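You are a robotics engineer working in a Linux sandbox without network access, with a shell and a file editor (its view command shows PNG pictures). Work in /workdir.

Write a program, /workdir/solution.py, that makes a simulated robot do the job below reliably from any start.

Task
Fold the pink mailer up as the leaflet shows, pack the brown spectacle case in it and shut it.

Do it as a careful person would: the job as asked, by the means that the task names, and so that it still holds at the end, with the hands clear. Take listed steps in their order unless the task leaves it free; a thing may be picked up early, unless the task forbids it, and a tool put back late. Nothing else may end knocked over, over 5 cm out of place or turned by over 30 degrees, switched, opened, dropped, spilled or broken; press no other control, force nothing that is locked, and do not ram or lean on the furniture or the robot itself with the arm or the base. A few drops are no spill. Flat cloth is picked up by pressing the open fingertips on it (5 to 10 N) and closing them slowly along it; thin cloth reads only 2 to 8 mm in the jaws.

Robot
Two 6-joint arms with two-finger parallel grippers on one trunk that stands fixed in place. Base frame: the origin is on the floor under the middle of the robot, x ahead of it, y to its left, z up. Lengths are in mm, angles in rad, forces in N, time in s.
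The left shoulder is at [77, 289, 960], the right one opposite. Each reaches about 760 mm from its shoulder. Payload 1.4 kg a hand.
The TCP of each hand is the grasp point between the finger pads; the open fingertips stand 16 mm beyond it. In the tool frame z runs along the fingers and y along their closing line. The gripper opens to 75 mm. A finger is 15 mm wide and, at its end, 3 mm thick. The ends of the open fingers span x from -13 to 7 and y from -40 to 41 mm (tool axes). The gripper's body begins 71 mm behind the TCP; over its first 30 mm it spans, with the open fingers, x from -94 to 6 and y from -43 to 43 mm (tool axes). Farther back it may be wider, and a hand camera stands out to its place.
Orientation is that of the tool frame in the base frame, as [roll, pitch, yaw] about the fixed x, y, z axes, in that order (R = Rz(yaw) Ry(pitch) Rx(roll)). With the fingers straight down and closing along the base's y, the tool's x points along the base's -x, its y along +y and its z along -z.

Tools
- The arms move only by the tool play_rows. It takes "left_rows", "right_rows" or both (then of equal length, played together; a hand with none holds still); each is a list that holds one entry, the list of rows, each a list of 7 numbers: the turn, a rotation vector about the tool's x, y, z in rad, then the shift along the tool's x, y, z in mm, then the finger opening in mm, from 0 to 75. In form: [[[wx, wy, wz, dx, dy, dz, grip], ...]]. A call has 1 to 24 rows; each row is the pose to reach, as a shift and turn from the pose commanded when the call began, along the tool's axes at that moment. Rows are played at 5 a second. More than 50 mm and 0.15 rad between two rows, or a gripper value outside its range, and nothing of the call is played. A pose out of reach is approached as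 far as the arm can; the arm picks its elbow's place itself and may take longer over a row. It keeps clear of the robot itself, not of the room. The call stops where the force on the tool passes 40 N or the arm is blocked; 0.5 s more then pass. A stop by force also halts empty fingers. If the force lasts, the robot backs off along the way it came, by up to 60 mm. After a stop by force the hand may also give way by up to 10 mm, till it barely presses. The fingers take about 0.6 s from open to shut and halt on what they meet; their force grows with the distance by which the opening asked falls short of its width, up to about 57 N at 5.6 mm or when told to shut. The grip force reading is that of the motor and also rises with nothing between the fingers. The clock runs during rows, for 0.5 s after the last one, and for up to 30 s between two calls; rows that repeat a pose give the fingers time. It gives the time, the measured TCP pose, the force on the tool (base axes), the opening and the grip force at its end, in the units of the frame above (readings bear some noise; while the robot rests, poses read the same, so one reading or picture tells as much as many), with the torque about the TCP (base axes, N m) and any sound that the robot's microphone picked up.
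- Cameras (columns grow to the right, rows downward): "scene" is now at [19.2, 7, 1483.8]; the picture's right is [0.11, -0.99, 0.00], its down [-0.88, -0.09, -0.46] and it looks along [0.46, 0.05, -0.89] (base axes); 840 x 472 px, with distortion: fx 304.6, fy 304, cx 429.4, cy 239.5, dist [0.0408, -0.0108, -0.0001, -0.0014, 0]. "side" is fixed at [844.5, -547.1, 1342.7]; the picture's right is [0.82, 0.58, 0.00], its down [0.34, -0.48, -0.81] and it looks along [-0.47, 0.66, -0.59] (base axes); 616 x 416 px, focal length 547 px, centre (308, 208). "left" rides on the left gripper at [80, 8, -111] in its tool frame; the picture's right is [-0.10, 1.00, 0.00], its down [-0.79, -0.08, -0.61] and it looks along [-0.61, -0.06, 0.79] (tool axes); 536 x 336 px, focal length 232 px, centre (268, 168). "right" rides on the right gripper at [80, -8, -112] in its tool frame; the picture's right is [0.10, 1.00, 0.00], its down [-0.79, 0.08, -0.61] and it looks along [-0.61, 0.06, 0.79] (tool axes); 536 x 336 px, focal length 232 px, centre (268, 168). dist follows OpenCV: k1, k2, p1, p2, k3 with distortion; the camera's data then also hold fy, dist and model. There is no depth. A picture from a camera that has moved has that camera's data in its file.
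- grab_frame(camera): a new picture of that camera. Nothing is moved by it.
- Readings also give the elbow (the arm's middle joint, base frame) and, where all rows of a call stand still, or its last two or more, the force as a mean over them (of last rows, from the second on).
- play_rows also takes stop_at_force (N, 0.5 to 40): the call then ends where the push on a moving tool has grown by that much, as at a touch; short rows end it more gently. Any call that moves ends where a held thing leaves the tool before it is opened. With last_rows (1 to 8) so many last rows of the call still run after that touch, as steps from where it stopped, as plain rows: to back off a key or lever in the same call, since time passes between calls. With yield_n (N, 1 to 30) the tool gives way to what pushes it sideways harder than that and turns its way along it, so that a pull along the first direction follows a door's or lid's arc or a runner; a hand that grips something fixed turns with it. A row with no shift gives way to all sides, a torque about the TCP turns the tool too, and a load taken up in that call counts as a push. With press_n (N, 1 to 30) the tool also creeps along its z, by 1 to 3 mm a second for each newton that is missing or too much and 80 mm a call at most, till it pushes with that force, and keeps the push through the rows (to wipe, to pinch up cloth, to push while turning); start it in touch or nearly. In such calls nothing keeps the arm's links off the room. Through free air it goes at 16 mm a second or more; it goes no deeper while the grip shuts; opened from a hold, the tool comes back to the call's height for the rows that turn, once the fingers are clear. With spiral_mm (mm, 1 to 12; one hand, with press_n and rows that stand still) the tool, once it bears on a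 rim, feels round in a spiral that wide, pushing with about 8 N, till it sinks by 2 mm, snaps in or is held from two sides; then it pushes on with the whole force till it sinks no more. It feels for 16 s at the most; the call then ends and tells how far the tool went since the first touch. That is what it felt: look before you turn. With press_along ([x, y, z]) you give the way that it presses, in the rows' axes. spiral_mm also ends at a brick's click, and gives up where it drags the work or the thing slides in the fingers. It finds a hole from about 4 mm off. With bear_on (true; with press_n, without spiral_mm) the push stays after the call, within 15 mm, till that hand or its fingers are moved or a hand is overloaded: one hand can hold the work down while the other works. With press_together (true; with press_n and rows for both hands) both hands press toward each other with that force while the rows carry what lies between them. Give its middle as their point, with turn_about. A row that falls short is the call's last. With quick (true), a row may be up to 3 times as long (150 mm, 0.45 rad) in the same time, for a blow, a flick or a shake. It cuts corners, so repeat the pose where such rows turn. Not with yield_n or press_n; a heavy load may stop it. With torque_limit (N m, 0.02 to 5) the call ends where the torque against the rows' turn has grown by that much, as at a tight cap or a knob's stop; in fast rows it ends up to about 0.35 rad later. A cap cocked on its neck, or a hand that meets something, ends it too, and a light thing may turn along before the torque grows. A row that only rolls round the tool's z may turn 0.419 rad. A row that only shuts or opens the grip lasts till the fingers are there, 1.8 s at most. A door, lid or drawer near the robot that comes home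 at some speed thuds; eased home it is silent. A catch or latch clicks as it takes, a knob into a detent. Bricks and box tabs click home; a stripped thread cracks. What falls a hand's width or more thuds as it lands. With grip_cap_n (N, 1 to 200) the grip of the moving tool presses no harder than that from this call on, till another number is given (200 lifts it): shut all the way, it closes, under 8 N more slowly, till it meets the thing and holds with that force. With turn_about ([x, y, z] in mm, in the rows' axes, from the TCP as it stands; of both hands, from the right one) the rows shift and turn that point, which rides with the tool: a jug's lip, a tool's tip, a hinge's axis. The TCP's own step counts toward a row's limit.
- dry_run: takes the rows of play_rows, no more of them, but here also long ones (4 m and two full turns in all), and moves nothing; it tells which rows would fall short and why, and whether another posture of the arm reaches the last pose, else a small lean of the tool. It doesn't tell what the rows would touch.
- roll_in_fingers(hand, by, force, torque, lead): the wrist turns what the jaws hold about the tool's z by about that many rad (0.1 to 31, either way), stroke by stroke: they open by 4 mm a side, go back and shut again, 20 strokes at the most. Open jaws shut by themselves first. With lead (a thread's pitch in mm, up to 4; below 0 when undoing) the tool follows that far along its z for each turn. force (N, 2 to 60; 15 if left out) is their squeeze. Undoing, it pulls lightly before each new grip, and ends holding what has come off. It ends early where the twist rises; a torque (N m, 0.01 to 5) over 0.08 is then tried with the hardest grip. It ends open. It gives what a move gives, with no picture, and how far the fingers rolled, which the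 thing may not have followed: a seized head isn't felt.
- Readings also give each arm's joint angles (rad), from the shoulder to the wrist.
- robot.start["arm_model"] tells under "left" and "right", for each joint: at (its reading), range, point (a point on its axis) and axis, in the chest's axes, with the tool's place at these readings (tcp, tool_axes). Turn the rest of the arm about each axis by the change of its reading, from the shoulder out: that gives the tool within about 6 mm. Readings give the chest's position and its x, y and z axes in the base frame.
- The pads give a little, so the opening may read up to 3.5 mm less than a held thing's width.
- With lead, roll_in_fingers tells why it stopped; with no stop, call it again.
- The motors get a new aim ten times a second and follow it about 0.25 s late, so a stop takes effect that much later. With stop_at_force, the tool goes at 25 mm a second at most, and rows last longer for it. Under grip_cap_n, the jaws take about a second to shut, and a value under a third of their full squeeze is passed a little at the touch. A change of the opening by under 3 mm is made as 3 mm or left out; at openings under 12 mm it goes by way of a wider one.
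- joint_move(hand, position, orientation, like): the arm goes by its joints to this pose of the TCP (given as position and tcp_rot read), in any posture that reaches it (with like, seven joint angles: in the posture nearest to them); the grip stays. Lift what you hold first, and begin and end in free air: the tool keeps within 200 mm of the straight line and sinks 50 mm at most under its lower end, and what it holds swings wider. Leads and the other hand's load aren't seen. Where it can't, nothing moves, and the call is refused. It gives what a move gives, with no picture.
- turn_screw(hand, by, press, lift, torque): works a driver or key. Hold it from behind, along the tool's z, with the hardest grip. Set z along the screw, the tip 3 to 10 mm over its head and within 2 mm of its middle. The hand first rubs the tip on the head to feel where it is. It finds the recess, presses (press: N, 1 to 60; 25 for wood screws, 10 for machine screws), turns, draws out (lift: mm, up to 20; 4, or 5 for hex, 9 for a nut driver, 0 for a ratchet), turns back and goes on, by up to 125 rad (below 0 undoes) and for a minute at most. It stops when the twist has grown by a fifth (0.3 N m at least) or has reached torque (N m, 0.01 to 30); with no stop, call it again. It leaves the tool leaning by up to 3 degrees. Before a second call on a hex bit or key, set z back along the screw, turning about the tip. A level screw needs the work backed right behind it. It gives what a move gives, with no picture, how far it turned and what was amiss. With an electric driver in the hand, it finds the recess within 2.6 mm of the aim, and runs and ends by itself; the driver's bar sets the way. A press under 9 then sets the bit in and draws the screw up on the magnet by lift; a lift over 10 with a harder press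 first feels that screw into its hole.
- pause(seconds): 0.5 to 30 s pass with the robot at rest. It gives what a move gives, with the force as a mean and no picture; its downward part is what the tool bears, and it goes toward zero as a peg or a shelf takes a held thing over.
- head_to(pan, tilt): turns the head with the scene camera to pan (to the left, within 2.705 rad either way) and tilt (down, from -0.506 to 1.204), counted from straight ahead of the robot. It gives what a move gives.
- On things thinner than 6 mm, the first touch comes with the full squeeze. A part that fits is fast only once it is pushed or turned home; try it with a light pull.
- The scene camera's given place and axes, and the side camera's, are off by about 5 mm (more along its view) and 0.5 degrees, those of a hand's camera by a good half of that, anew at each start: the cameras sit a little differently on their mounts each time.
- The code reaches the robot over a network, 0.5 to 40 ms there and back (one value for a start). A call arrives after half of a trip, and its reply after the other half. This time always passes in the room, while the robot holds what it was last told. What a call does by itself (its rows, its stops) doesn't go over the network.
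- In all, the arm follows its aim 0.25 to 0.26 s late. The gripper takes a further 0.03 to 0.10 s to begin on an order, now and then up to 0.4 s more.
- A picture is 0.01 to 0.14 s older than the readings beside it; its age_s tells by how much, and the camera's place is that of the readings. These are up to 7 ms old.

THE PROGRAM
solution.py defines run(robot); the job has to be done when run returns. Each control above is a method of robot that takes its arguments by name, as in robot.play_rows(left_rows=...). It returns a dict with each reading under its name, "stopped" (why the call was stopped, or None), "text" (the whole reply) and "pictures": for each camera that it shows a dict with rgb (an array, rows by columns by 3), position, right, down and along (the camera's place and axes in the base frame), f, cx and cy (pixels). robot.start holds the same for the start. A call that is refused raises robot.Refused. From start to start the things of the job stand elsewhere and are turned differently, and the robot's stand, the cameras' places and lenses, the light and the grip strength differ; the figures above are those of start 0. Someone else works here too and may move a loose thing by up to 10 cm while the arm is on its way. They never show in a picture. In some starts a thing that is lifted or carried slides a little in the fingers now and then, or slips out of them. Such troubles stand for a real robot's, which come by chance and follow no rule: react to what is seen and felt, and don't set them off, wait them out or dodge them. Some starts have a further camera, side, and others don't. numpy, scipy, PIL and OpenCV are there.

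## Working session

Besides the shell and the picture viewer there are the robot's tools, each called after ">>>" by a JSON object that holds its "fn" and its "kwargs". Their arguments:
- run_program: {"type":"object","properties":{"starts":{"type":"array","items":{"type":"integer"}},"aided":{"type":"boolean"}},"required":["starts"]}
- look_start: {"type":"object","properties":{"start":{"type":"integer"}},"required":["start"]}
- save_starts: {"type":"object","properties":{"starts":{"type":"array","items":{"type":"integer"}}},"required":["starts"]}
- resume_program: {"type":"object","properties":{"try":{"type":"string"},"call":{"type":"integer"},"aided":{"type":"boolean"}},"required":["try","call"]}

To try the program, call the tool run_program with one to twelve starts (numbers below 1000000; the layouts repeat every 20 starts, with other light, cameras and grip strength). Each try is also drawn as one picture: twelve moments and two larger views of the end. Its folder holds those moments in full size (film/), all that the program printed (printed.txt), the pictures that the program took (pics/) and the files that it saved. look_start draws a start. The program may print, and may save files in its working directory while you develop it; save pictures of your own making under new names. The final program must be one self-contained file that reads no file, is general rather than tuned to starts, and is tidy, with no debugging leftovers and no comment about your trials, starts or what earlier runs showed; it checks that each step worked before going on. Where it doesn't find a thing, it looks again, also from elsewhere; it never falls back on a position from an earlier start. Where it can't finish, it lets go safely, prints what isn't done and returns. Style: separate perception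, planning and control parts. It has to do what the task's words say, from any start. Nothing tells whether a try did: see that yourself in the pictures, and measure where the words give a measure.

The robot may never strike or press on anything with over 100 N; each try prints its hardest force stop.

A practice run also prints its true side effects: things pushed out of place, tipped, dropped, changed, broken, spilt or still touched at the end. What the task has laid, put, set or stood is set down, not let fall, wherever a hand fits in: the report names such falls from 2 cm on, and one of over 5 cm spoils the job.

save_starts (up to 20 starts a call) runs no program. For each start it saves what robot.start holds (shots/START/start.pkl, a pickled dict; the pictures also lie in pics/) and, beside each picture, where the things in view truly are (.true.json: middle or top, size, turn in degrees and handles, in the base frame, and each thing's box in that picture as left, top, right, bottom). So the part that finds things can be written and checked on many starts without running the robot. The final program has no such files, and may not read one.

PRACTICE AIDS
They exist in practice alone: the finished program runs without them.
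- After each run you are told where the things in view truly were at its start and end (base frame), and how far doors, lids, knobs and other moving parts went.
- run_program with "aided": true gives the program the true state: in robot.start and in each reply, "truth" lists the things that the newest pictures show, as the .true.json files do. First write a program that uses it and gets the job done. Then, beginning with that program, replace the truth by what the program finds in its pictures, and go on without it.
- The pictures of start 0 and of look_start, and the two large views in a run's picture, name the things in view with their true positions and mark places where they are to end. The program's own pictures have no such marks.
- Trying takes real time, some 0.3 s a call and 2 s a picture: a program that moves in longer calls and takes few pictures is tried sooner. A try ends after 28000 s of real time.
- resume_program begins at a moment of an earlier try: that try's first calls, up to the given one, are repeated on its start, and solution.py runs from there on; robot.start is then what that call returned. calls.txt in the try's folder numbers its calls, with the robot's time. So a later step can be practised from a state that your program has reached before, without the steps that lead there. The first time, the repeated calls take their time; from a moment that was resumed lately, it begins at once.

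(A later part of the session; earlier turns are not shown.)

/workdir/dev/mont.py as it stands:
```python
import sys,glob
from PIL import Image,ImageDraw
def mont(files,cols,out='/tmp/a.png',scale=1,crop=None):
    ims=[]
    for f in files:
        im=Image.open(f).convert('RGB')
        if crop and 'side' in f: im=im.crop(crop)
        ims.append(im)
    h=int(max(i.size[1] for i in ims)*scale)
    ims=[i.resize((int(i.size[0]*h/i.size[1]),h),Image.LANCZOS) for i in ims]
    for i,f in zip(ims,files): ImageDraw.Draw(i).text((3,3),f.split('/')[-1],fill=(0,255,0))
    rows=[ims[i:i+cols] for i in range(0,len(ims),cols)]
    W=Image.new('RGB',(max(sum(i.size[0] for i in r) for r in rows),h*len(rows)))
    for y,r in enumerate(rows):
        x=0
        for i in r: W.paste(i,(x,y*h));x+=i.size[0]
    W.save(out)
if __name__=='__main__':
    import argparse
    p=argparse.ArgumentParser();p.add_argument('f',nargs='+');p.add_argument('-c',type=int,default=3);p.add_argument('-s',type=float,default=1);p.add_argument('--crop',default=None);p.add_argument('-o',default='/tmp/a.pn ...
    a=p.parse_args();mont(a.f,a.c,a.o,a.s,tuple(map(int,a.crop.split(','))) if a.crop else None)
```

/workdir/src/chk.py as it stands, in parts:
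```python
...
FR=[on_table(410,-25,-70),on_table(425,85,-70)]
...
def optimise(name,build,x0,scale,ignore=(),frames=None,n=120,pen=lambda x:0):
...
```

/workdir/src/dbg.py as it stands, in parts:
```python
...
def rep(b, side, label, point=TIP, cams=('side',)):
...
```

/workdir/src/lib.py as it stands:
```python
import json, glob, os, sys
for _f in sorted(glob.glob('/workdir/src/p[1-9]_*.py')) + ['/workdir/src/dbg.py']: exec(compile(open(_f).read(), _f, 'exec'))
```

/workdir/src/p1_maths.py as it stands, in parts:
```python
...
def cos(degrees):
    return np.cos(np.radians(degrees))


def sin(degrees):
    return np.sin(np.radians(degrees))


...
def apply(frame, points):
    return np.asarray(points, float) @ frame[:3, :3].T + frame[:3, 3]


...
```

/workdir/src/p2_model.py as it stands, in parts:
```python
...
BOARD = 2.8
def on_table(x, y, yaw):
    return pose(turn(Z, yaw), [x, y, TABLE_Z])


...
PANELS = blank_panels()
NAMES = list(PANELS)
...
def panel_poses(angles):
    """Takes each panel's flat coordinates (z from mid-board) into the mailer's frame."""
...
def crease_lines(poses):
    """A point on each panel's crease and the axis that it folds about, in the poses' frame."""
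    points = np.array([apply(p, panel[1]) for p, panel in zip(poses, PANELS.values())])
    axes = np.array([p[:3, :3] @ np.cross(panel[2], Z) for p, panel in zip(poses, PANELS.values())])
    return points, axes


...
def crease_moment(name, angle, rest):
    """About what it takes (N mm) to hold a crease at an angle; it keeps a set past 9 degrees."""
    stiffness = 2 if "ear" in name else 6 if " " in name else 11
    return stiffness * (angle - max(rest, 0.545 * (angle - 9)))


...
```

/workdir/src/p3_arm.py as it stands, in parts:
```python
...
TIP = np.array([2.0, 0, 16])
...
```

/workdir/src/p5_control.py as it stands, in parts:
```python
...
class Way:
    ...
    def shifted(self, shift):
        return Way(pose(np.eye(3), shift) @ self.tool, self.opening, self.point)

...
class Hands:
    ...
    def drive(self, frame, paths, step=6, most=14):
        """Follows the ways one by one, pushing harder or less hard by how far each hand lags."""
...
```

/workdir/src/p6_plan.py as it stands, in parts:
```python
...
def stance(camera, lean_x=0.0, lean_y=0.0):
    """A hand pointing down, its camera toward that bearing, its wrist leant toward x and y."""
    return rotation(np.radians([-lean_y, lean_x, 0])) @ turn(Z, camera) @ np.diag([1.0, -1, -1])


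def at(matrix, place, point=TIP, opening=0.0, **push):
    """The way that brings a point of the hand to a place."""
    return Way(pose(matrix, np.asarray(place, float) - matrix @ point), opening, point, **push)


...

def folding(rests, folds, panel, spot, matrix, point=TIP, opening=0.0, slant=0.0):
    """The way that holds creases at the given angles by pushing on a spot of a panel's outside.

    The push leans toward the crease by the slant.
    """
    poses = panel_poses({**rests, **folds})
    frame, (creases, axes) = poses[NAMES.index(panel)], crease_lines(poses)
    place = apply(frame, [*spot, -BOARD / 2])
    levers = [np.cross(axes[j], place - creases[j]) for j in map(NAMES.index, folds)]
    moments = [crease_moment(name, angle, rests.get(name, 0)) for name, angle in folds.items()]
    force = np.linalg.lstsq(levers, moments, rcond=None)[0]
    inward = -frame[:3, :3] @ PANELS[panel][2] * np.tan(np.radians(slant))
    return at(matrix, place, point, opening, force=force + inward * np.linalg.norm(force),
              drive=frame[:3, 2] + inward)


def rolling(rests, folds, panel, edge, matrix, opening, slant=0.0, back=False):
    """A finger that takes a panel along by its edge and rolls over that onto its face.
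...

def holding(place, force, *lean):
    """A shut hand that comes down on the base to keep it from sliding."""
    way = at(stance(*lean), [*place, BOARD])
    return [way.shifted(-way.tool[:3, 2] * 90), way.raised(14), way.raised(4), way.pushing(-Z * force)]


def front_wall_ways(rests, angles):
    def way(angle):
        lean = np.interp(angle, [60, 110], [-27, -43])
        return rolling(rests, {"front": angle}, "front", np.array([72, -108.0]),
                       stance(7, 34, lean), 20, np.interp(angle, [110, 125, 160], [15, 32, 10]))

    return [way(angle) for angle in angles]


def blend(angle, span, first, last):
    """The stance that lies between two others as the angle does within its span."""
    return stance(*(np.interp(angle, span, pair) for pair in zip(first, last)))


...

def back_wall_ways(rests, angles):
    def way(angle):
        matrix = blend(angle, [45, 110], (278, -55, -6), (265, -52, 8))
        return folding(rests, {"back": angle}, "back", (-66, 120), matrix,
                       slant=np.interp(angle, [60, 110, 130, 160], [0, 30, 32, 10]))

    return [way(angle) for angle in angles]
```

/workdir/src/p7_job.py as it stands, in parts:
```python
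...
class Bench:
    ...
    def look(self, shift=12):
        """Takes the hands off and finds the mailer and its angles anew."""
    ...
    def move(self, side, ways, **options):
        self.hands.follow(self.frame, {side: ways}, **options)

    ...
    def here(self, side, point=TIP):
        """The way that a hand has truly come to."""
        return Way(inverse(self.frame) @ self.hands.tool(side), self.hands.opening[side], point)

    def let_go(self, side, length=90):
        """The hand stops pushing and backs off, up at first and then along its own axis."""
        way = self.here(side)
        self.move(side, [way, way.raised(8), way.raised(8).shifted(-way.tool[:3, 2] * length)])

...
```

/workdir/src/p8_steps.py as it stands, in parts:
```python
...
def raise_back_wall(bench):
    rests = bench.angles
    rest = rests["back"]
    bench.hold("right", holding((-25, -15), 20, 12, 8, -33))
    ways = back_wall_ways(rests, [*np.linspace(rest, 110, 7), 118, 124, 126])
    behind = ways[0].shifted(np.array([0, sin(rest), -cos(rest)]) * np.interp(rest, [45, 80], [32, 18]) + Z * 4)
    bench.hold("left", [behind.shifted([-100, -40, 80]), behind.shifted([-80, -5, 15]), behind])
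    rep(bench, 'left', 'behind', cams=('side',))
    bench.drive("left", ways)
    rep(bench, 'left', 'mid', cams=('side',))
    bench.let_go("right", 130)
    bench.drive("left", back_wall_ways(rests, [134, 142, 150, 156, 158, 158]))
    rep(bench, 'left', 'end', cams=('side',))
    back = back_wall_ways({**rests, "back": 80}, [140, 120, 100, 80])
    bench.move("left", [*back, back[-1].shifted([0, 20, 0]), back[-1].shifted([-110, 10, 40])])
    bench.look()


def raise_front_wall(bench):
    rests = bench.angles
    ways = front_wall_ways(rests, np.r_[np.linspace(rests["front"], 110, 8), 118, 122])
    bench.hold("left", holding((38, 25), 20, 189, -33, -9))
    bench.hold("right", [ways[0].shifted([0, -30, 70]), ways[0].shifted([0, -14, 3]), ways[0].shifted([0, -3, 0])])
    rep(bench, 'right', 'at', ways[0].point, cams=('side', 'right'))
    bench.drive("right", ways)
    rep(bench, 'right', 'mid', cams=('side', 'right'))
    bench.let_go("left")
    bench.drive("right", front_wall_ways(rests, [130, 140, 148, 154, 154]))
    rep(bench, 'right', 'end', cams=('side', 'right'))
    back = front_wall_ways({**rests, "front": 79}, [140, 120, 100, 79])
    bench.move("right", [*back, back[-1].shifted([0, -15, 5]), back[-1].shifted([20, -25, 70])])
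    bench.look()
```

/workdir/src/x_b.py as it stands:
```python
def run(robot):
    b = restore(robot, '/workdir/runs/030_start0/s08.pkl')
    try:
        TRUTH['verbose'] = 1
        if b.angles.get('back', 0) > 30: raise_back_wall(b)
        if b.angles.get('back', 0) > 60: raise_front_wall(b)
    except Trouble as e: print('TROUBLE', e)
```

View /tmp/a.png

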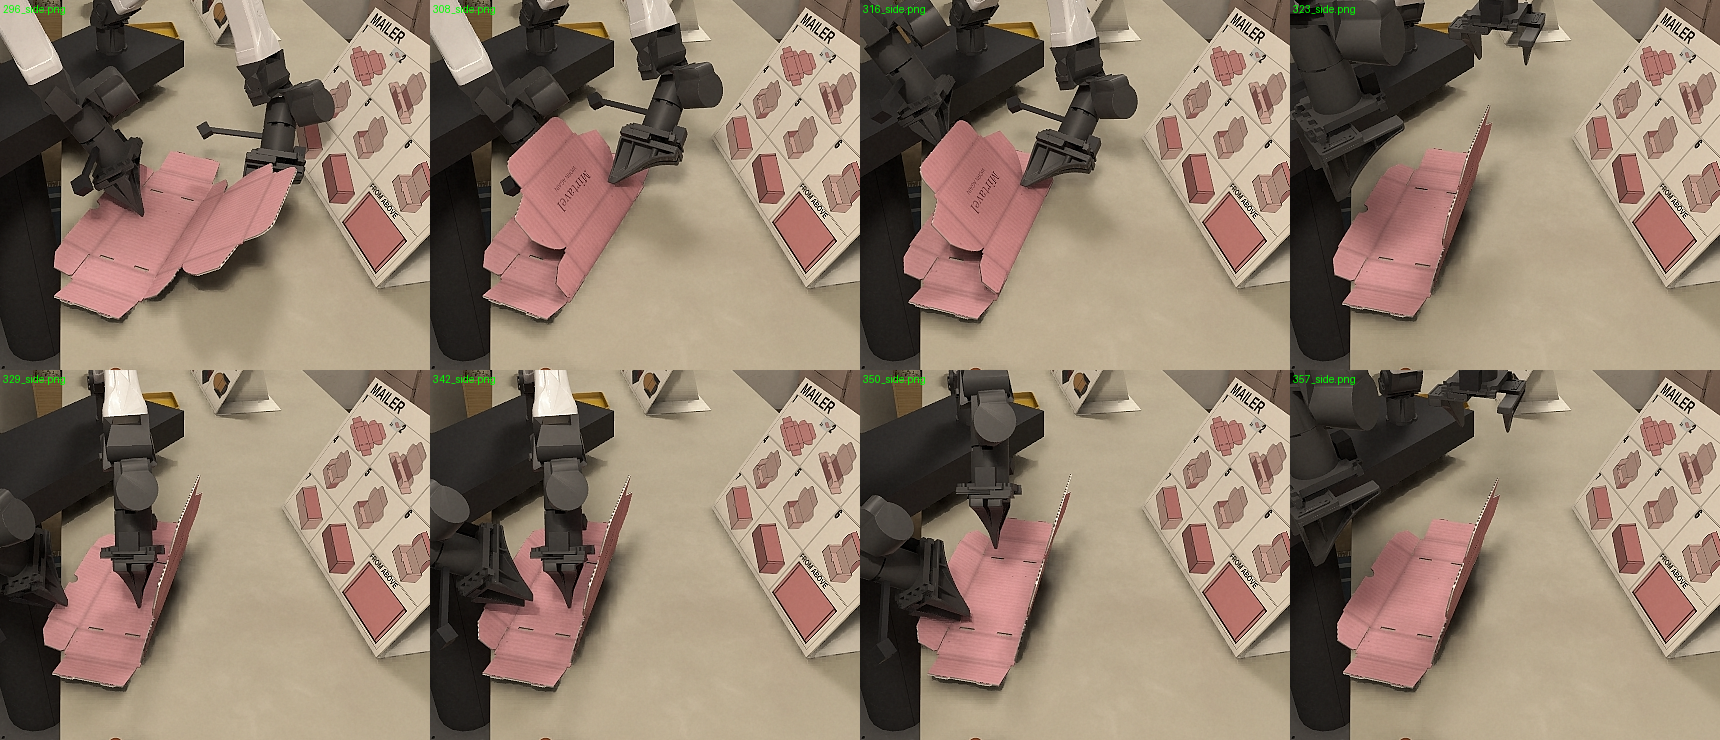

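```bash
cd /workdir/src; sed -i 's/stiffness = 2 if "ear" in name else 6 if " " in name else 11/stiffness = 1.2 if "ear" in name else 2.5 if " " in name else 4/' p2_model.py; cat > /tmp/d7.py <<'E'
exec(open('/workdir/src/chk.py').read())
FR[:]=[on_table(412,-22,-70),on_table(425,90,-72)]
def back(x):
    camH,hlx,hly,hx,hy=x
    hold=at(stance(camH,hlx,hly),[np.clip(hx,-40,10),max(hy,-34),2.8]);st=[]
    A=lambda a:{'front':17,'back':a,'lid':5,'left inner':18,'right inner':18}
    for a,sh in((100,(0,0,0)),(136,(0,0,0)),(136,(60,-18,22)),(136,(190,-18,25))):
        st.append((dict(left=back_wall_ways({},[a])[0],right=hold.shifted(sh)),A(a)))
    return st
def front(x):
    camH,hlx,hly,hx,hy,cam,lx,ly1,ly2,dx=x
    hold=at(stance(camH,hlx,hly),[hx,min(hy,32),2.8]);st=[];px=min(hx+np.clip(dx,-60,60),80)
    for a,ly in((20,min(ly1,-10)),(60,ly1),(110,ly2),(156,ly2)):
        w=dict(right=rolling({'front':20},{'front':a},'front',np.array([px,-108.]),stance(cam,lx,ly),20),left=hold)
        st.append((w,{'front':a,'back':82,'lid':5,'left inner':19,'right inner':19}))
    return st
if sys.argv[1]=='b':
    for x0 in([12,8,-40,-25,-30],[340,35,-35,-25,-30],[200,25,-40,-25,-30]): optimise('back',back,x0,[20,8,8,15,5],('l:lid','l:back','l:left wing','l:left back ear'),n=130)
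else:
    for x0 in([189,-33,-9,25,25,7,34,-27,-40,50],): optimise('front',front,x0,[20,8,8,15,5,12,8,8,8,10],('r:front',),n=260)
E
(python3 /tmp/d7.py b & python3 /tmp/d7.py f; wait)
```

```text
== front [185, -27, -16, 18, 28, 22, 30, -26, -50, 52] -3
  (412,-22,-70) rlim=11@2 rbeam=15@3 rtab=25@3 r:front=-2@0 arms=12@3 l:front=3@2
  (425,90,-72) rtab=25@3 r:front=-2@0 arms=12@3 l:front=3@2
== back [9, 24, -46, -27, -38] -9
  (412,-22,-70) l:back=6@1 l:lid=-3@0 l:left wing=-1@0 rlim=13@3 rbeam=3@0 rtab=12@0 r:front=3@0 r:tuck=2@2 r:lid=5@2
  (425,90,-72) l:back=6@1 l:lid=-3@0 l:left wing=-1@0 rlim=23@3 rbeam=18@2 rtab=12@0 r:front=3@0 r:tuck=2@2 r:lid=5@2
== back [373, 31, -44, -59, -43] -8
  (412,-22,-70) l:back=6@1 l:lid=-3@0 l:left wing=-1@0 rlim=14@3 rbeam=7@2 rtab=9@0 r:front=2@0 r:lid=5@2 r:tuck=3@2
  (425,90,-72) l:back=6@1 l:lid=-3@0 l:left wing=-1@0 rlim=23@3 rbeam=19@0 rtab=9@0 r:front=2@0 r:lid=5@2 r:tuck=3@2
== back [185, 1, -52, -77, -39] -10
  (412,-22,-70) l:back=6@1 l:lid=-3@0 l:left wing=-1@0 rlim=12@0 rbeam=5@0 rtab=12@0 r:front=4@0 r:lid=7@1 r:tuck=4@2
  (425,90,-72) l:back=6@1 l:lid=-3@0 l:left wing=-1@0 rlim=2@0 rbeam=19@2 rtab=12@0 r:front=4@0 r:lid=7@1 r:tuck=4@2
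```

```bash
cd /workdir/src; python3 - <<'E'
s=open('p6_plan.py').read()
a=s.index("def folding");b=s.index("def holding")
s=s[:a]+'''def folding(rests, folds, panel, spot, matrix, point=TIP, opening=0.0, stay=0.0):
    """The way that holds creases at the given angles by pushing on a spot of a panel's outside.

    stay is a further force toward the crease, which keeps the finger on and the mailer down.
    """
    poses = panel_poses({**rests, **folds})
    frame, (creases, axes) = poses[NAMES.index(panel)], crease_lines(poses)
    place = apply(frame, [*spot, -BOARD / 2])
    levers = [np.cross(axes[j], place - creases[j]) for j in map(NAMES.index, folds)]
    moments = [crease_moment(name, angle, rests.get(name, 0)) for name, angle in folds.items()]
    force = np.linalg.lstsq(levers, moments, rcond=None)[0] - frame[:3, :3] @ PANELS[panel][2] * stay
    return at(matrix, place, point, opening, force=force, drive=frame[:3, 2])


def rolling(rests, folds, panel, edge, matrix, opening, stay=0.0, back=False):
    """A finger that takes a panel along by its edge and rolls over that onto its face.

    It's the pad of the outer finger that pushes, or else the back of the inner one.
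    """
    out, frame = PANELS[panel][2], panel_poses({**rests, **folds})[NAMES.index(panel)]
    facing = Y * np.sign(matrix[:, 1] @ -out)
    tip = TIP + facing * (opening / 2 + 2.5 if back else -opening / 2)
    shank = tip - Z * 13 + facing * 3 * back
    if matrix @ (tip - shank) @ frame[:3, 2] > 0:
        return folding(rests, folds, panel, edge - out[:2] * 14, matrix, tip, opening, stay)
    askew = 1 - (matrix @ facing @ frame[:3, 2]) ** 2
    return folding(rests, folds, panel, edge, matrix, shank, opening, stay + 2.5 * askew ** 0.5)


'''+s[b:]
a=s.index("def front_wall_ways");b=s.index("def blend")
s=s[:a]+s[b:]
a=s.index("def back_wall_ways")
s=s[:a]+'''def back_wall_ways(rests, angles):
    def way(angle):
        matrix = blend(angle, [45, 100], (278, -55, -6), (268, -52, 14))
        spot = [np.interp(angle, [70, 120], ends) for ends in ([-77, -68], [126, 112])]
        return folding(rests, {"back": angle}, "back", spot, matrix,
                       stay=np.interp(angle, [100, 125, 160], [0, 3.5, 1]))

    return [way(angle) for angle in angles]


def front_wall_ways(rests, angles):
    def way(angle):
        matrix = blend(angle, [60, 130], (15, 32, -27), (20, 32, -44))
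        return rolling(rests, {"front": angle}, "front", np.array([76, -108.0]), matrix, 20, 1)

    return [way(angle) for angle in angles]
'''
open('p6_plan.py','w').write(s)
s=open('p8_steps.py').read()
s=s.replace("holding((-25, -15), 20, 12, 8, -33)","holding((-25, -26), 18, 10, 20, -37)")
s=s.replace("[*np.linspace(rest, 110, 7), 118, 124, 126]","[*np.linspace(rest - 8, 110, 8), 118, 125, 128]")
s=s.replace("behind = ways[0].shifted(np.array([0, sin(rest), -cos(rest)]) * np.interp(rest, [45, 80], [32, 18]) + Z * 4)","behind = ways[0].shifted(np.array([0, sin(rest), -cos(rest)]) * np.interp(rest, [45, 80], [26, 10]) + Z * 4)")
s=s.replace('''    bench.let_go("right", 130)
''','''    held = bench.here("right")
    bench.move("right", [held, held.shifted([20, -10, 22]), held.shifted([190, -15, 35])])
    rep(bench, 'left', 'free', cams=('side',))
''')
a=s.index("def raise_front_wall")
s=s[:a]+'''def raise_front_wall(bench):
    rests = bench.angles
    ways = front_wall_ways(rests, [*np.linspace(rests["front"], 150, 13), 156, 158])
    bench.hold("left", holding((14, 26), 16, 185, -29, -14))
    bench.hold("right", [ways[0].shifted([0, -30, 70]), ways[0].shifted([0, -14, 3]), ways[0].shifted([0, -3, 0])])
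    bench.drive("right", ways)
    rep(bench, 'right', 'end', cams=('side',))
    back = front_wall_ways({**rests, "front": 79}, [140, 120, 100, 79])
    bench.move("right", [*back, back[-1].shifted([0, -15, 5]), back[-1].shifted([20, -25, 70])])
    bench.let_go("left")
    bench.look()
'''
open('p8_steps.py','w').write(s)
E
./mk x_b.py
```

```text
(no output)
```

>>> {"fn": "resume_program", "kwargs": {"try": "030_start0", "call": 245, "aided": true}}

```text
start 0: the program ran to its end; ended at 491 s after 61 calls; force stops 0; side effects: none; picture: runs/032_start0/film.png
truly, at the start (base frame, mm): pink mailer middle [401.0, 27.0, 741.0], turned -80.0 degrees; brown spectacle case middle [606.0, -123.0, 756.0], turned -175.0 degrees; pink mailer inside top [405.0, 28.0, 743.0], turned -80.0 degrees; pink mailer left front ear middle [301.0, 131.0, 741.0], turned to -0.0 degrees (shut 90.0, open 0.0); pink mailer left outer wall middle [380.0, 149.0, 741.0], turned to -0.0 degrees (shut 90.0, open 0.0); pink mailer front wall middle [321.0, 13.0, 741.0], turned to 0.0 degrees (shut 90.0, open 0.0); pink mailer left wall top middle [375.0, 178.0, 741.0], turned to 0.0 degrees (shut 90.0, open 0.0); pink mailer left inner wall middle [370.0, 206.0, 741.0], turned to 0.0 degrees (shut 90.0, open 0.0); pink mailer right front ear middle [342.0, -105.0, 741.0], turned to -0.0 degrees (shut 90.0, open 0.0); pink mailer left back ear middle [460.0, 159.0, 741.0], turned to 0.0 degrees (shut 90.0, open 0.0); pink mailer right wall top middle [428.0, -123.0, 741.0], turned to 0.0 degrees (shut 90.0, open 0.0); pink mailer right outer wall middle [423.0, -95.0, 741.0], turned to -0.0 degrees (shut 90.0, open 0.0); pink mailer back wall middle [482.0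, 41.0, 741.0], turned to -0.0 degrees (shut 90.0, open 0.0); pink mailer right inner wall middle [433.0, -151.0, 741.0], turned to 0.0 degrees (shut 90.0, open 0.0); pink mailer left lid wing middle [544.0, 159.0, 741.0], turned to 0.0 degrees (shut 90.0, open 0.0); pink mailer right back ear middle [501.0, -77.0, 741.0], turned to 0.0 degrees (shut 90.0, open 0.0)
truly, at the end (base frame, mm): pink mailer middle [402.0, -25.0, 741.0], turned -64.0 degrees; brown spectacle case middle [620.0, -301.0, 756.0], turned 173.0 degrees; pink mailer inside top [406.0, -24.0, 743.0], turned -64.0 degrees; pink mailer left lid wing middle [427.0, 105.0, 846.0], turned to -0.6 degrees (shut 90.0, open 0.0); pink mailer tuck flap middle [489.0, 17.0, 920.0], turned to -0.0 degrees (shut 90.0, open 0.0); pink mailer right front ear middle [386.0, -167.0, 754.0], turned to 0.0 degrees (shut 90.0, open 0.0); pink mailer lid middle [474.0, 10.0, 845.0], turned to 0.1 degrees (shut 90.0, open 0.0); pink mailer left back ear middle [407.0, 110.0, 765.0], turned to -4.8 degrees (shut 90.0, open 0.0); pink mailer right lid wing middle [520.0, -85.0, 846.0], turned to 0.0 degrees (shut 90.0, open 0.0); pink mailer right inner wall middle [482.0, -187.0, 750.0], turned to 20.4 degrees (shut 90.0, open 0.0); pink mailer right wall top middle [470.0, -163.0, 742.0], turned to -0.2 degrees (shut 90.0, open 0.0); pink mailer right outer wall middle [457.0, -137.0, 742.0], turned to 0.0 degrees (shut 90.0, open 0.0); pink mailer left inner wall middle [323.0, 136.0, 749.0], turned to 16.9 degrees (shut 90.0, open 0.0); pink mailer left wall top middle [335.0, 112.0, 742.0], turned to -0.5 degrees (shut 90.0, open 0.0); pink mailer front wall middle [332.0, -60.0, 754.0], turned to 30.9 degrees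 (shut 90.0, open 0.0); pink mailer left outer wall middle [347.0, 86.0, 742.0], turned to 0.1 degrees (shut 90.0, open 0.0)
truly, parts that move: pink mailer left front ear turns from 90 (shut) to 0 (open) degrees: -0 at the start, -0 to -0 on the way, 0 at the end; pink mailer left outer wall turns from 90 (shut) to 0 (open) degrees: -0 at the start, -0 to 0.6 on the way, 0.1 at the end; pink mailer front wall turns from 90 (shut) to 0 (open) degrees: 0 at the start, 0 to 59.8 on the way, 30.9 at the end; pink mailer left wall top turns from 90 (shut) to 0 (open) degrees: 0 at the start, -0.5 to 0 on the way, -0.5 at the end; pink mailer left inner wall turns from 90 (shut) to 0 (open) degrees: 0 at the start, 0 to 16.9 on the way, 16.9 at the end; pink mailer right front ear turns from 90 (shut) to 0 (open) degrees: -0 at the start, -0 to -0 on the way, 0 at the end; pink mailer left back ear turns from 90 (shut) to 0 (open) degrees: 0 at the start, -17.6 to 4.9 on the way, -4.8 at the end; pink mailer right wall top turns from 90 (shut) to 0 (open) degrees: 0 at the start, -0.2 to 0 on the way, -0.2 at the end
```

```bash
cd /workdir; cat runs/032_start0/out.txt; python3 dev/mont.py $(ls runs/032_start0/pics/*_side.png | head -12) -c 4 -s .9 --crop 130,30,560,400
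```

```text
behind  l t419 tip [-86. 138.  13.] err [-9.  4. -6.] rot 2 f [-5. -1.  1.] w0/42N box [-2.  2.  2.] LI=17 RI=20 front=16 back=40
  l [-85. 117.  25.] err [ -8.   0. -10.] F0+2 box [-2.  2.  2.] LW=2 back=52
  l [-85. 103.  34.] err [ -8.  -6. -13.] F0+3 box [-2.  2.  2.] LW=3 back=62
  l [-86.  84.  41.] err [ -9. -16. -16.] F1+3 box [-2.  2.  3.] LW=6 back=73
  l [-86.  76.  45.] err [ -9. -12. -19.] F2+2 box [-2.  2.  3.] LBE=5 LW=-0 back=79
  l [-87.  71.  48.] err [-11.  -4. -18.] F2+2 box [-2.  2.  3.] LBE=2 LW=-7 back=83
  l [-87.  66.  48.] err [-13.   5. -18.] F3+3 box [-3.  2.  3.] LBE=2 LW=-14 back=88 lid=-2
  l [-72.  28.  61.] err [ -1. -21.  -1.] F3-1 box [-2.  2.  3.] LW=-1 back=122 lid=2
  l [-71.  30.  54.] err [-1. -8. -3.] F4-3 box [-2.  2.  3.] back=124
  l [-70.  38.  47.] err [-2.  7. -5.] F5-2 box [-2.  2.  3.] back=122
  l [-71.  36.  42.] err [-3. 10. -5.] F6-1 box [-2.  2.  3.] back=125
  l [-71.  29.  37.] err [-3.  6. -9.] F6-1 box [-2.  2.  3.] LBE=-1 back=135
mid     l t431 tip [-71.  29.  37.] err [-3.  6. -9.] rot 3 f [1. 1. 3.] w0/42N box [-2.  2.  3.] LI=17 RI=20 front=16 back=135 lid=2
free    l t436 tip [-72.  26.  38.] err [-4.  3. -8.] rot 2 f [-0.  1.  2.] w0/42N box [-1.  3.  0.] LI=17 RI=20 front=16 back=134
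  l [-72.  21.  36.] err [-4.  2. -6.] F5-1 box [-1.  3. -3.] LBE=-2 RBE=-2 back=136
  l [-71.  17.  35.] err [-3.  4. -1.] F5-0 box [-1.  3. -4.] LBE=-4 RBE=-4 back=138
  l [-70.  15.  33.] err [-2.  6.  3.] F6+1 box [-1.  4. -6.] LBE=-6 RBE=-6 back=140
  l [-69.  13.  31.] err [-1.  7.  6.] F6+3 box [-1.  5. -7.] LBE=-9 RBE=-9 back=141
  l [-70.  12.  30.] err [-2.  6.  7.] F6+4 box [-1.  5. -7.] LBE=-13 RBE=-13 back=143
  l [-70.  10.  28.] err [-2.  5.  5.] F6+6 box [-0.  5. -7.] LBE=-18 front=15 RBE=-18 back=145
end     l t441 tip [-70.  10.  28.] err [-2.  5.  5.] rot 1 f [-1.  1. 13.] w0/42N box [-0.  5. -7.] LI=17 RI=20 LBE=-18 front=15 RBE=-18 back=145
LOOK9 call 278 t451 at 401,-14,-70 moved [  3.   2. -19.] vs [ 0. -0. -1.] 0.87 LI=17 RI=20 LBE=-5 front=16 RBE=-5 back=82
  r [  76. -106.   14.] err [ 0.  1. -1.] F3+0 box [-0.  0.  1.] front=19
  r [  77. -100.   24.] err [1. 3. 1.] F2-0 box [-0.  0.  1.] front=34
  r [ 77. -99.  30.] err [ 1. -2. -3.] F2+0 box [-0.  0.  1.] front=37
  r [ 78. -96.  36.] err [ 2. -5. -4.] F3+2 box [-0.  0.  1.] front=43
  r [ 77. -71.  36.] err [1. 5. 2.] F4+0 box [3. 3. 5.] front=57 back=80
  r [ 77. -71.  34.] err [ 1. -1. -3.] F4+1 box [4. 3. 5.] 
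  r [ 79. -67.  33.] err [ 3. -5. -5.] F5+2 box [4. 3. 6.] 
  r [ 82. -58.  32.] err [ 6. -3. -7.] F5+3 box [ 7.  4. 10.] front=60 back=79
  r [ 84. -53.  29.] err [ 8. -5. -9.] F6+3 box [ 8.  4. 12.] 
  r [ 84. -52.  19.] err [  8. -11. -16.] F6+4 box [ 8.  4. 12.] front=51
  r [ 85. -48.  10.] err [  9. -14. -22.] F7+3 box [ 8.  4. 12.] front=44
  r [ 85. -46.   1.] err [  9. -17. -26.] F7+1 box [ 8.  4. 12.] front=39
  r [ 85. -46.  -2.] err [  9. -21. -23.] F8-1 box [ 8.  4. 12.] front=37
  r [ 85. -44.  -2.] err [  9. -22. -20.] F8-3 box [ 8.  4. 12.] 
  r [ 84. -43.  -2.] err [  8. -21. -19.] F8-5 box [ 8.  4. 12.] 
end     r t480 tip [ 83. -36.   5.] err [  8. -20. -19.] rot 5 f [  1. -10.  10.] w20/0N box [ 8.  4. 12.] LI=17 RI=20 LBE=-5 front=38 RBE=-5 back=79
LOOK10 call 306 t490 at 414,-13,-62 moved [ 8.  3. 12.] vs [ 0. -0. -0.] 0.91 LI=17 RI=20 LBE=-5 front=31 RBE=-5 back=77
```

View /tmp/a.png

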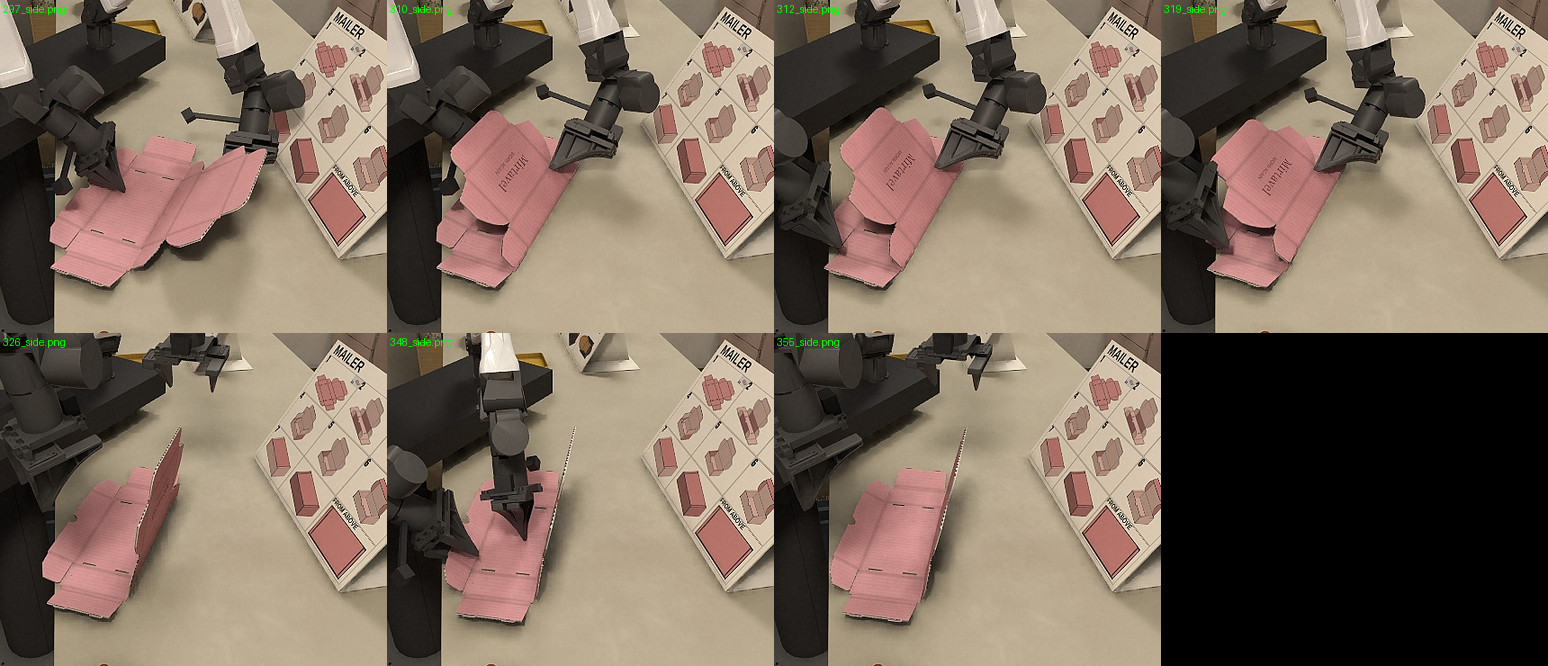

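```bash
cd /workdir/src; cat > /tmp/d7.py <<'E'
exec(open('/workdir/src/chk.py').read())
FR[:]=[on_table(410,-20,-70),on_table(425,90,-72)]
def front(x):
    camH,hlx,hly,hx,hy,cam,lx,ly1,ly2,dx=x
    hold=at(stance(camH,hlx,hly),[hx,min(hy,8),2.8]);st=[];px=np.clip(hx+np.clip(dx,-50,50),-80,80)
    for a,ly in((20,min(ly1,-10)),(60,ly1),(110,ly2),(144,ly2)):
        w=dict(right=rolling({'front':20},{'front':a},'front',np.array([px,-108.]),stance(cam,lx,ly),20),left=hold)
        st.append((w,{'front':a,'back':82,'lid':3,'left inner':19,'right inner':19}))
    return st
X0={'a':([182,-38,-5,15,8,15,36,-26,-40,50],),'b':([200,-40,0,0,8,340,45,-20,-30,50],)}[sys.argv[1]]
for x0 in X0: optimise('front',front,x0,[15,6,6,15,3,12,6,6,6,5],('r:front',),n=300)
E
(python3 /tmp/d7.py a & python3 /tmp/d7.py b; wait)
```

```text
== front [184, -29, -2, -4, 11, 26, 42, -24, -43, 46] -0
  (410,-20,-70) rlim=14@2 rtab=21@0 r:front=-1@0 arms=16@3 l:front=4@3
  (425,90,-72) rtab=21@0 r:front=-1@0 arms=16@3 l:front=4@3
== front [184, -23, -1, 18, 14, 383, 37, -25, -46, 49] 1
  (410,-20,-70) rlim=12@2 rtab=23@0 r:front=-1@0 arms=14@3 l:front=8@3
  (425,90,-72) rtab=23@0 r:front=-1@0 arms=14@3 l:front=8@3
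```

```bash
cd /workdir/src; ls -la; wc -l *.py; cat mk; cat p1_maths.py p2_model.py
```

```text
total 124
drwxr-xr-x 2 agent agent  4096 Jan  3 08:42 .
drwxr-xr-x 9 agent agent  4096 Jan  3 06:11 ..
-rw-r--r-- 1 agent agent  4946 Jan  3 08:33 chk.py
-rw-r--r-- 1 agent agent  6908 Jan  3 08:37 dbg.py
-rw-r--r-- 1 agent agent   105 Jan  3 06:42 dbg_run.py
-rw-r--r-- 1 agent agent   153 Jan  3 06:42 lib.py
-rwxr-xr-x 1 agent agent   121 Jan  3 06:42 mk
-rw-r--r-- 1 agent agent  2050 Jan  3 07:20 p1_maths.py
-rw-r--r-- 1 agent agent  5196 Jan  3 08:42 p2_model.py
-rw-r--r-- 1 agent agent  4118 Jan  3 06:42 p3_arm.py
-rw-r--r-- 1 agent agent 15145 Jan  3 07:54 p4_vision.py
-rw-r--r-- 1 agent agent  8110 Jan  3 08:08 p5_control.py
-rw-r--r-- 1 agent agent 11073 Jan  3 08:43 p6_plan.py
-rw-r--r-- 1 agent agent  5189 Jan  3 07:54 p7_job.py
-rw-r--r-- 1 agent agent  6157 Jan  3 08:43 p8_steps.py
-rwxr-xr-x 1 agent agent   409 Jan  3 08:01 rs.sh
-rw-r--r-- 1 agent agent   585 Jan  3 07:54 x_a.py
-rw-r--r-- 1 agent agent   279 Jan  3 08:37 x_b.py
-rw-r--r-- 1 agent agent  1781 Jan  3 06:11 x_cal.py
   78 chk.py
   97 dbg.py
    4 dbg_run.py
    2 lib.py
   85 p1_maths.py
  126 p2_model.py
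   91 p3_arm.py
  305 p4_vision.py
  167 p5_control.py
  238 p6_plan.py
  114 p7_job.py
  126 p8_steps.py
   14 x_a.py
    7 x_b.py
   24 x_cal.py
 1478 total
#!/bin/sh
cd /workdir/src; cat p[1-9]_*.py dbg.py dbg_run.py "$@" > ../solution.py; python3 -m py_compile ../solution.py
"""Fold a roll-end mailer, pack a spectacle case in it and shut it, with two arms.

Lengths are in mm, forces in N; angles are in degrees, but for the joints (rad).
The mailer's frame has its origin on the table under the middle of the base,
x toward the mailer's right, y toward its lid and z up.
"""
from itertools import product

import cv2
import numpy as np
from scipy.ndimage import binary_fill_holes, distance_transform_edt, map_coordinates
from scipy.optimize import least_squares
from scipy.spatial.transform import Rotation

# ------------------------------------------------------------------ maths

X, Y, Z = np.eye(3)


def unit(v):
    v = np.asarray(v, float)
    return v / np.linalg.norm(v)


def cos(degrees):
    return np.cos(np.radians(degrees))


def sin(degrees):
    return np.sin(np.radians(degrees))


def rotation(vector):
    """The matrix of a rotation vector in rad."""
    return cv2.Rodrigues(np.asarray(vector, float))[0]


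def turn(axis, degrees):
    return rotation(np.asarray(axis) * np.radians(degrees))


def rotation_vector(matrix):
    return Rotation.from_matrix(matrix).as_rotvec()


def pose(matrix, position):
    result = np.eye(4)
    result[:3, :3], result[:3, 3] = matrix, position
    return result


def inverse(frame):
    return pose(frame[:3, :3].T, -frame[:3, :3].T @ frame[:3, 3])


def apply(frame, points):
    return np.asarray(points, float) @ frame[:3, :3].T + frame[:3, 3]


def nudge(change):
    """The pose for a turn (three values in degrees) and a shift (three values)."""
    return pose(rotation(np.radians(change[:3])), change[3:6])


def difference(a, b):
    """The nudge that leads from pose a to pose b."""
    step = inverse(a) @ b
    return np.r_[np.degrees(rotation_vector(step[:3, :3])), step[:3, 3]]


def between(a, b, share):
    return a @ nudge(difference(a, b) * share)


def bearing(vector):
    return np.degrees(np.arctan2(vector[1], vector[0]))


def heading(frame):
    return bearing(frame[:3, 0])


def wrap(degrees):
    return (degrees + 180) % 360 - 180


# ------------------------------------------------------------------ the mailer

TABLE_Z = 740.0
BOARD = 2.8


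def on_table(x, y, yaw):
    return pose(turn(Z, yaw), [x, y, TABLE_Z])


def blank_panels():
    """name: (parent, a point on the crease, way out from the crease, outline), all flat."""
    def mirrored(half):
        return half + [(-x, y) for x, y in half[::-1]]

    notch = [(10 * sin(a), -108 + 10 * cos(a)) for a in (15, 40, 65, 90)]
    tuck = [(84, 217.5), (84, 242), (82, 251), (77, 257.5), (70, 261.5), (62, 262.5)]
    ear = [(95, 58.5), (146, 59), (149, 62), (149, 90), (137, 98), (124, 104), (95, 106.5)]
    wing = [(87.5, 110.5), (100, 115), (111, 124), (124, 142), (130.5, 159), (130.5, 196),
            (87.5, 211)]
    panels = {
        "base": (None, 0 * X, 0 * X, mirrored([(98, -56.5), (98, 56.5)])),
        "front": ("base", -56.5 * Y, -Y, mirrored(notch + [(95, -108), (95, -56.5)])),
        "back": ("base", 56.5 * Y, Y, mirrored([(95, 56.5), (95, 107.5)])),
        "lid": ("back", 107.5 * Y, Y, mirrored([(87.5, 107.5), (87.5, 217.5)])),
        "tuck": ("lid", 217.5 * Y, Y, mirrored(tuck)),
    }
    for side, s in (("left", -1), ("right", 1)):
        def add(name, parent, x, outline, t=1):
            outline = [(s * a, t * b) for a, b in outline][::s * t]
            panels[f"{side} {name}"] = (parent, s * x * X, s * X, outline)

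        add("outer", "base", 98, [(98, -56.5), (149.5, -56.5), (149.5, 56.5), (98, 56.5)])
        add("top", f"{side} outer", 149.5, [(149.5, -55), (156.5, -54), (156.5, 54), (149.5, 55)])
        add("inner", f"{side} top", 156.5,
            [(156.5, -54), (206.5, -51.5), (206.5, 51.5), (156.5, 54)])
        add("front ear", "front", 95, ear, -1)
        add("back ear", "back", 95, ear)
        add("wing", "lid", 87.5, wing)
    return panels


PANELS = blank_panels()
NAMES = list(PANELS)
CASE = np.array([150, 52, 32.0])
BLANK_REACH = 280


def panel_poses(angles):
    """Takes each panel's flat coordinates (z from mid-board) into the mailer's frame."""
    poses = {"base": pose(np.eye(3), Z * BOARD / 2)}
    for name, (parent, crease, out, _) in PANELS.items():
        if parent:
            fold = turn((out[1], -out[0], 0), angles.get(name, 0))
            poses[name] = poses[parent] @ pose(fold, crease - fold @ crease)
    return np.array(list(poses.values()))


def crease_lines(poses):
    """A point on each panel's crease and the axis that it folds about, in the poses' frame."""
    points = np.array([apply(p, panel[1]) for p, panel in zip(poses, PANELS.values())])
    axes = np.array([p[:3, :3] @ np.cross(panel[2], Z) for p, panel in zip(poses, PANELS.values())])
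    return points, axes


def carries(name, other):
    """Whether folding the first panel moves the other one."""
    return other is not None and (other == name or carries(name, PANELS[other][0]))


CARRIES = np.array([[carries(name, other) for other in NAMES] for name in NAMES])


def crease_moment(name, angle, rest):
    """About what it takes (N mm) to hold a crease at an angle; it keeps a set past 9 degrees."""
    stiffness = 1.2 if "ear" in name else 2.5 if " " in name else 4
    return stiffness * (angle - max(rest, 0.545 * (angle - 9)))


def blank_map():
    """The flat blank at 2 px a mm, each panel drawn with its index, -1 around it."""
    labels = np.full((4 * BLANK_REACH,) * 2, -1, np.int32)
    for index, panel in enumerate(PANELS.values()):
        corners = np.round((np.array(panel[3]) + BLANK_REACH) * 2).astype(np.int32)
        cv2.fillPoly(labels, [corners], index)
    return labels


def blank_edges():
    """Points along every panel's outline: panel index, place and outward normal."""
    indices, points, normals = [], [], []
    for index, panel in enumerate(PANELS.values()):
        corners = np.c_[panel[3], np.zeros(len(panel[3]))]
        for a, b in zip(corners, np.roll(corners, -1, 0)):
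            count = max(1, int(np.linalg.norm(b - a) / 4))
            for share in (np.arange(count) + 0.5) / count:
                indices.append(index)
                points.append(a + (b - a) * share)
                normals.append(unit(np.cross(b - a, Z)))
    return np.array(indices), np.array(points), np.array(normals)


BLANK_MAP = blank_map()
EDGE_PANEL, EDGE_POINT, EDGE_NORMAL = blank_edges()


def panel_at(points):
    """The panel index at flat coordinates, -1 off the blank."""
    cells = np.clip(np.round((points[..., :2] + BLANK_REACH) * 2), 0, len(BLANK_MAP) - 1)
    cells = cells.astype(int)
    return BLANK_MAP[cells[..., 1], cells[..., 0]]


def first_hit(poses, eye, points):
    """For sight lines from the eye through the points: the first panel met, or -1."""
    nearest, hit = np.full(len(points), np.inf), np.full(len(points), -1)
    for index, frame in enumerate(poses):
        local = inverse(frame)
        start = apply(local, eye)
        way = apply(local, points) - start
        depth = (np.sign(start[2]) * BOARD / 2 - start[2]) / np.where(way[:, 2] == 0, 1e-9, way[:, 2])
        met = (depth > 0) & (depth < nearest) & (panel_at(start + way * depth[:, None]) == index)
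        nearest[met], hit[met] = depth[met], index
    return hit
```

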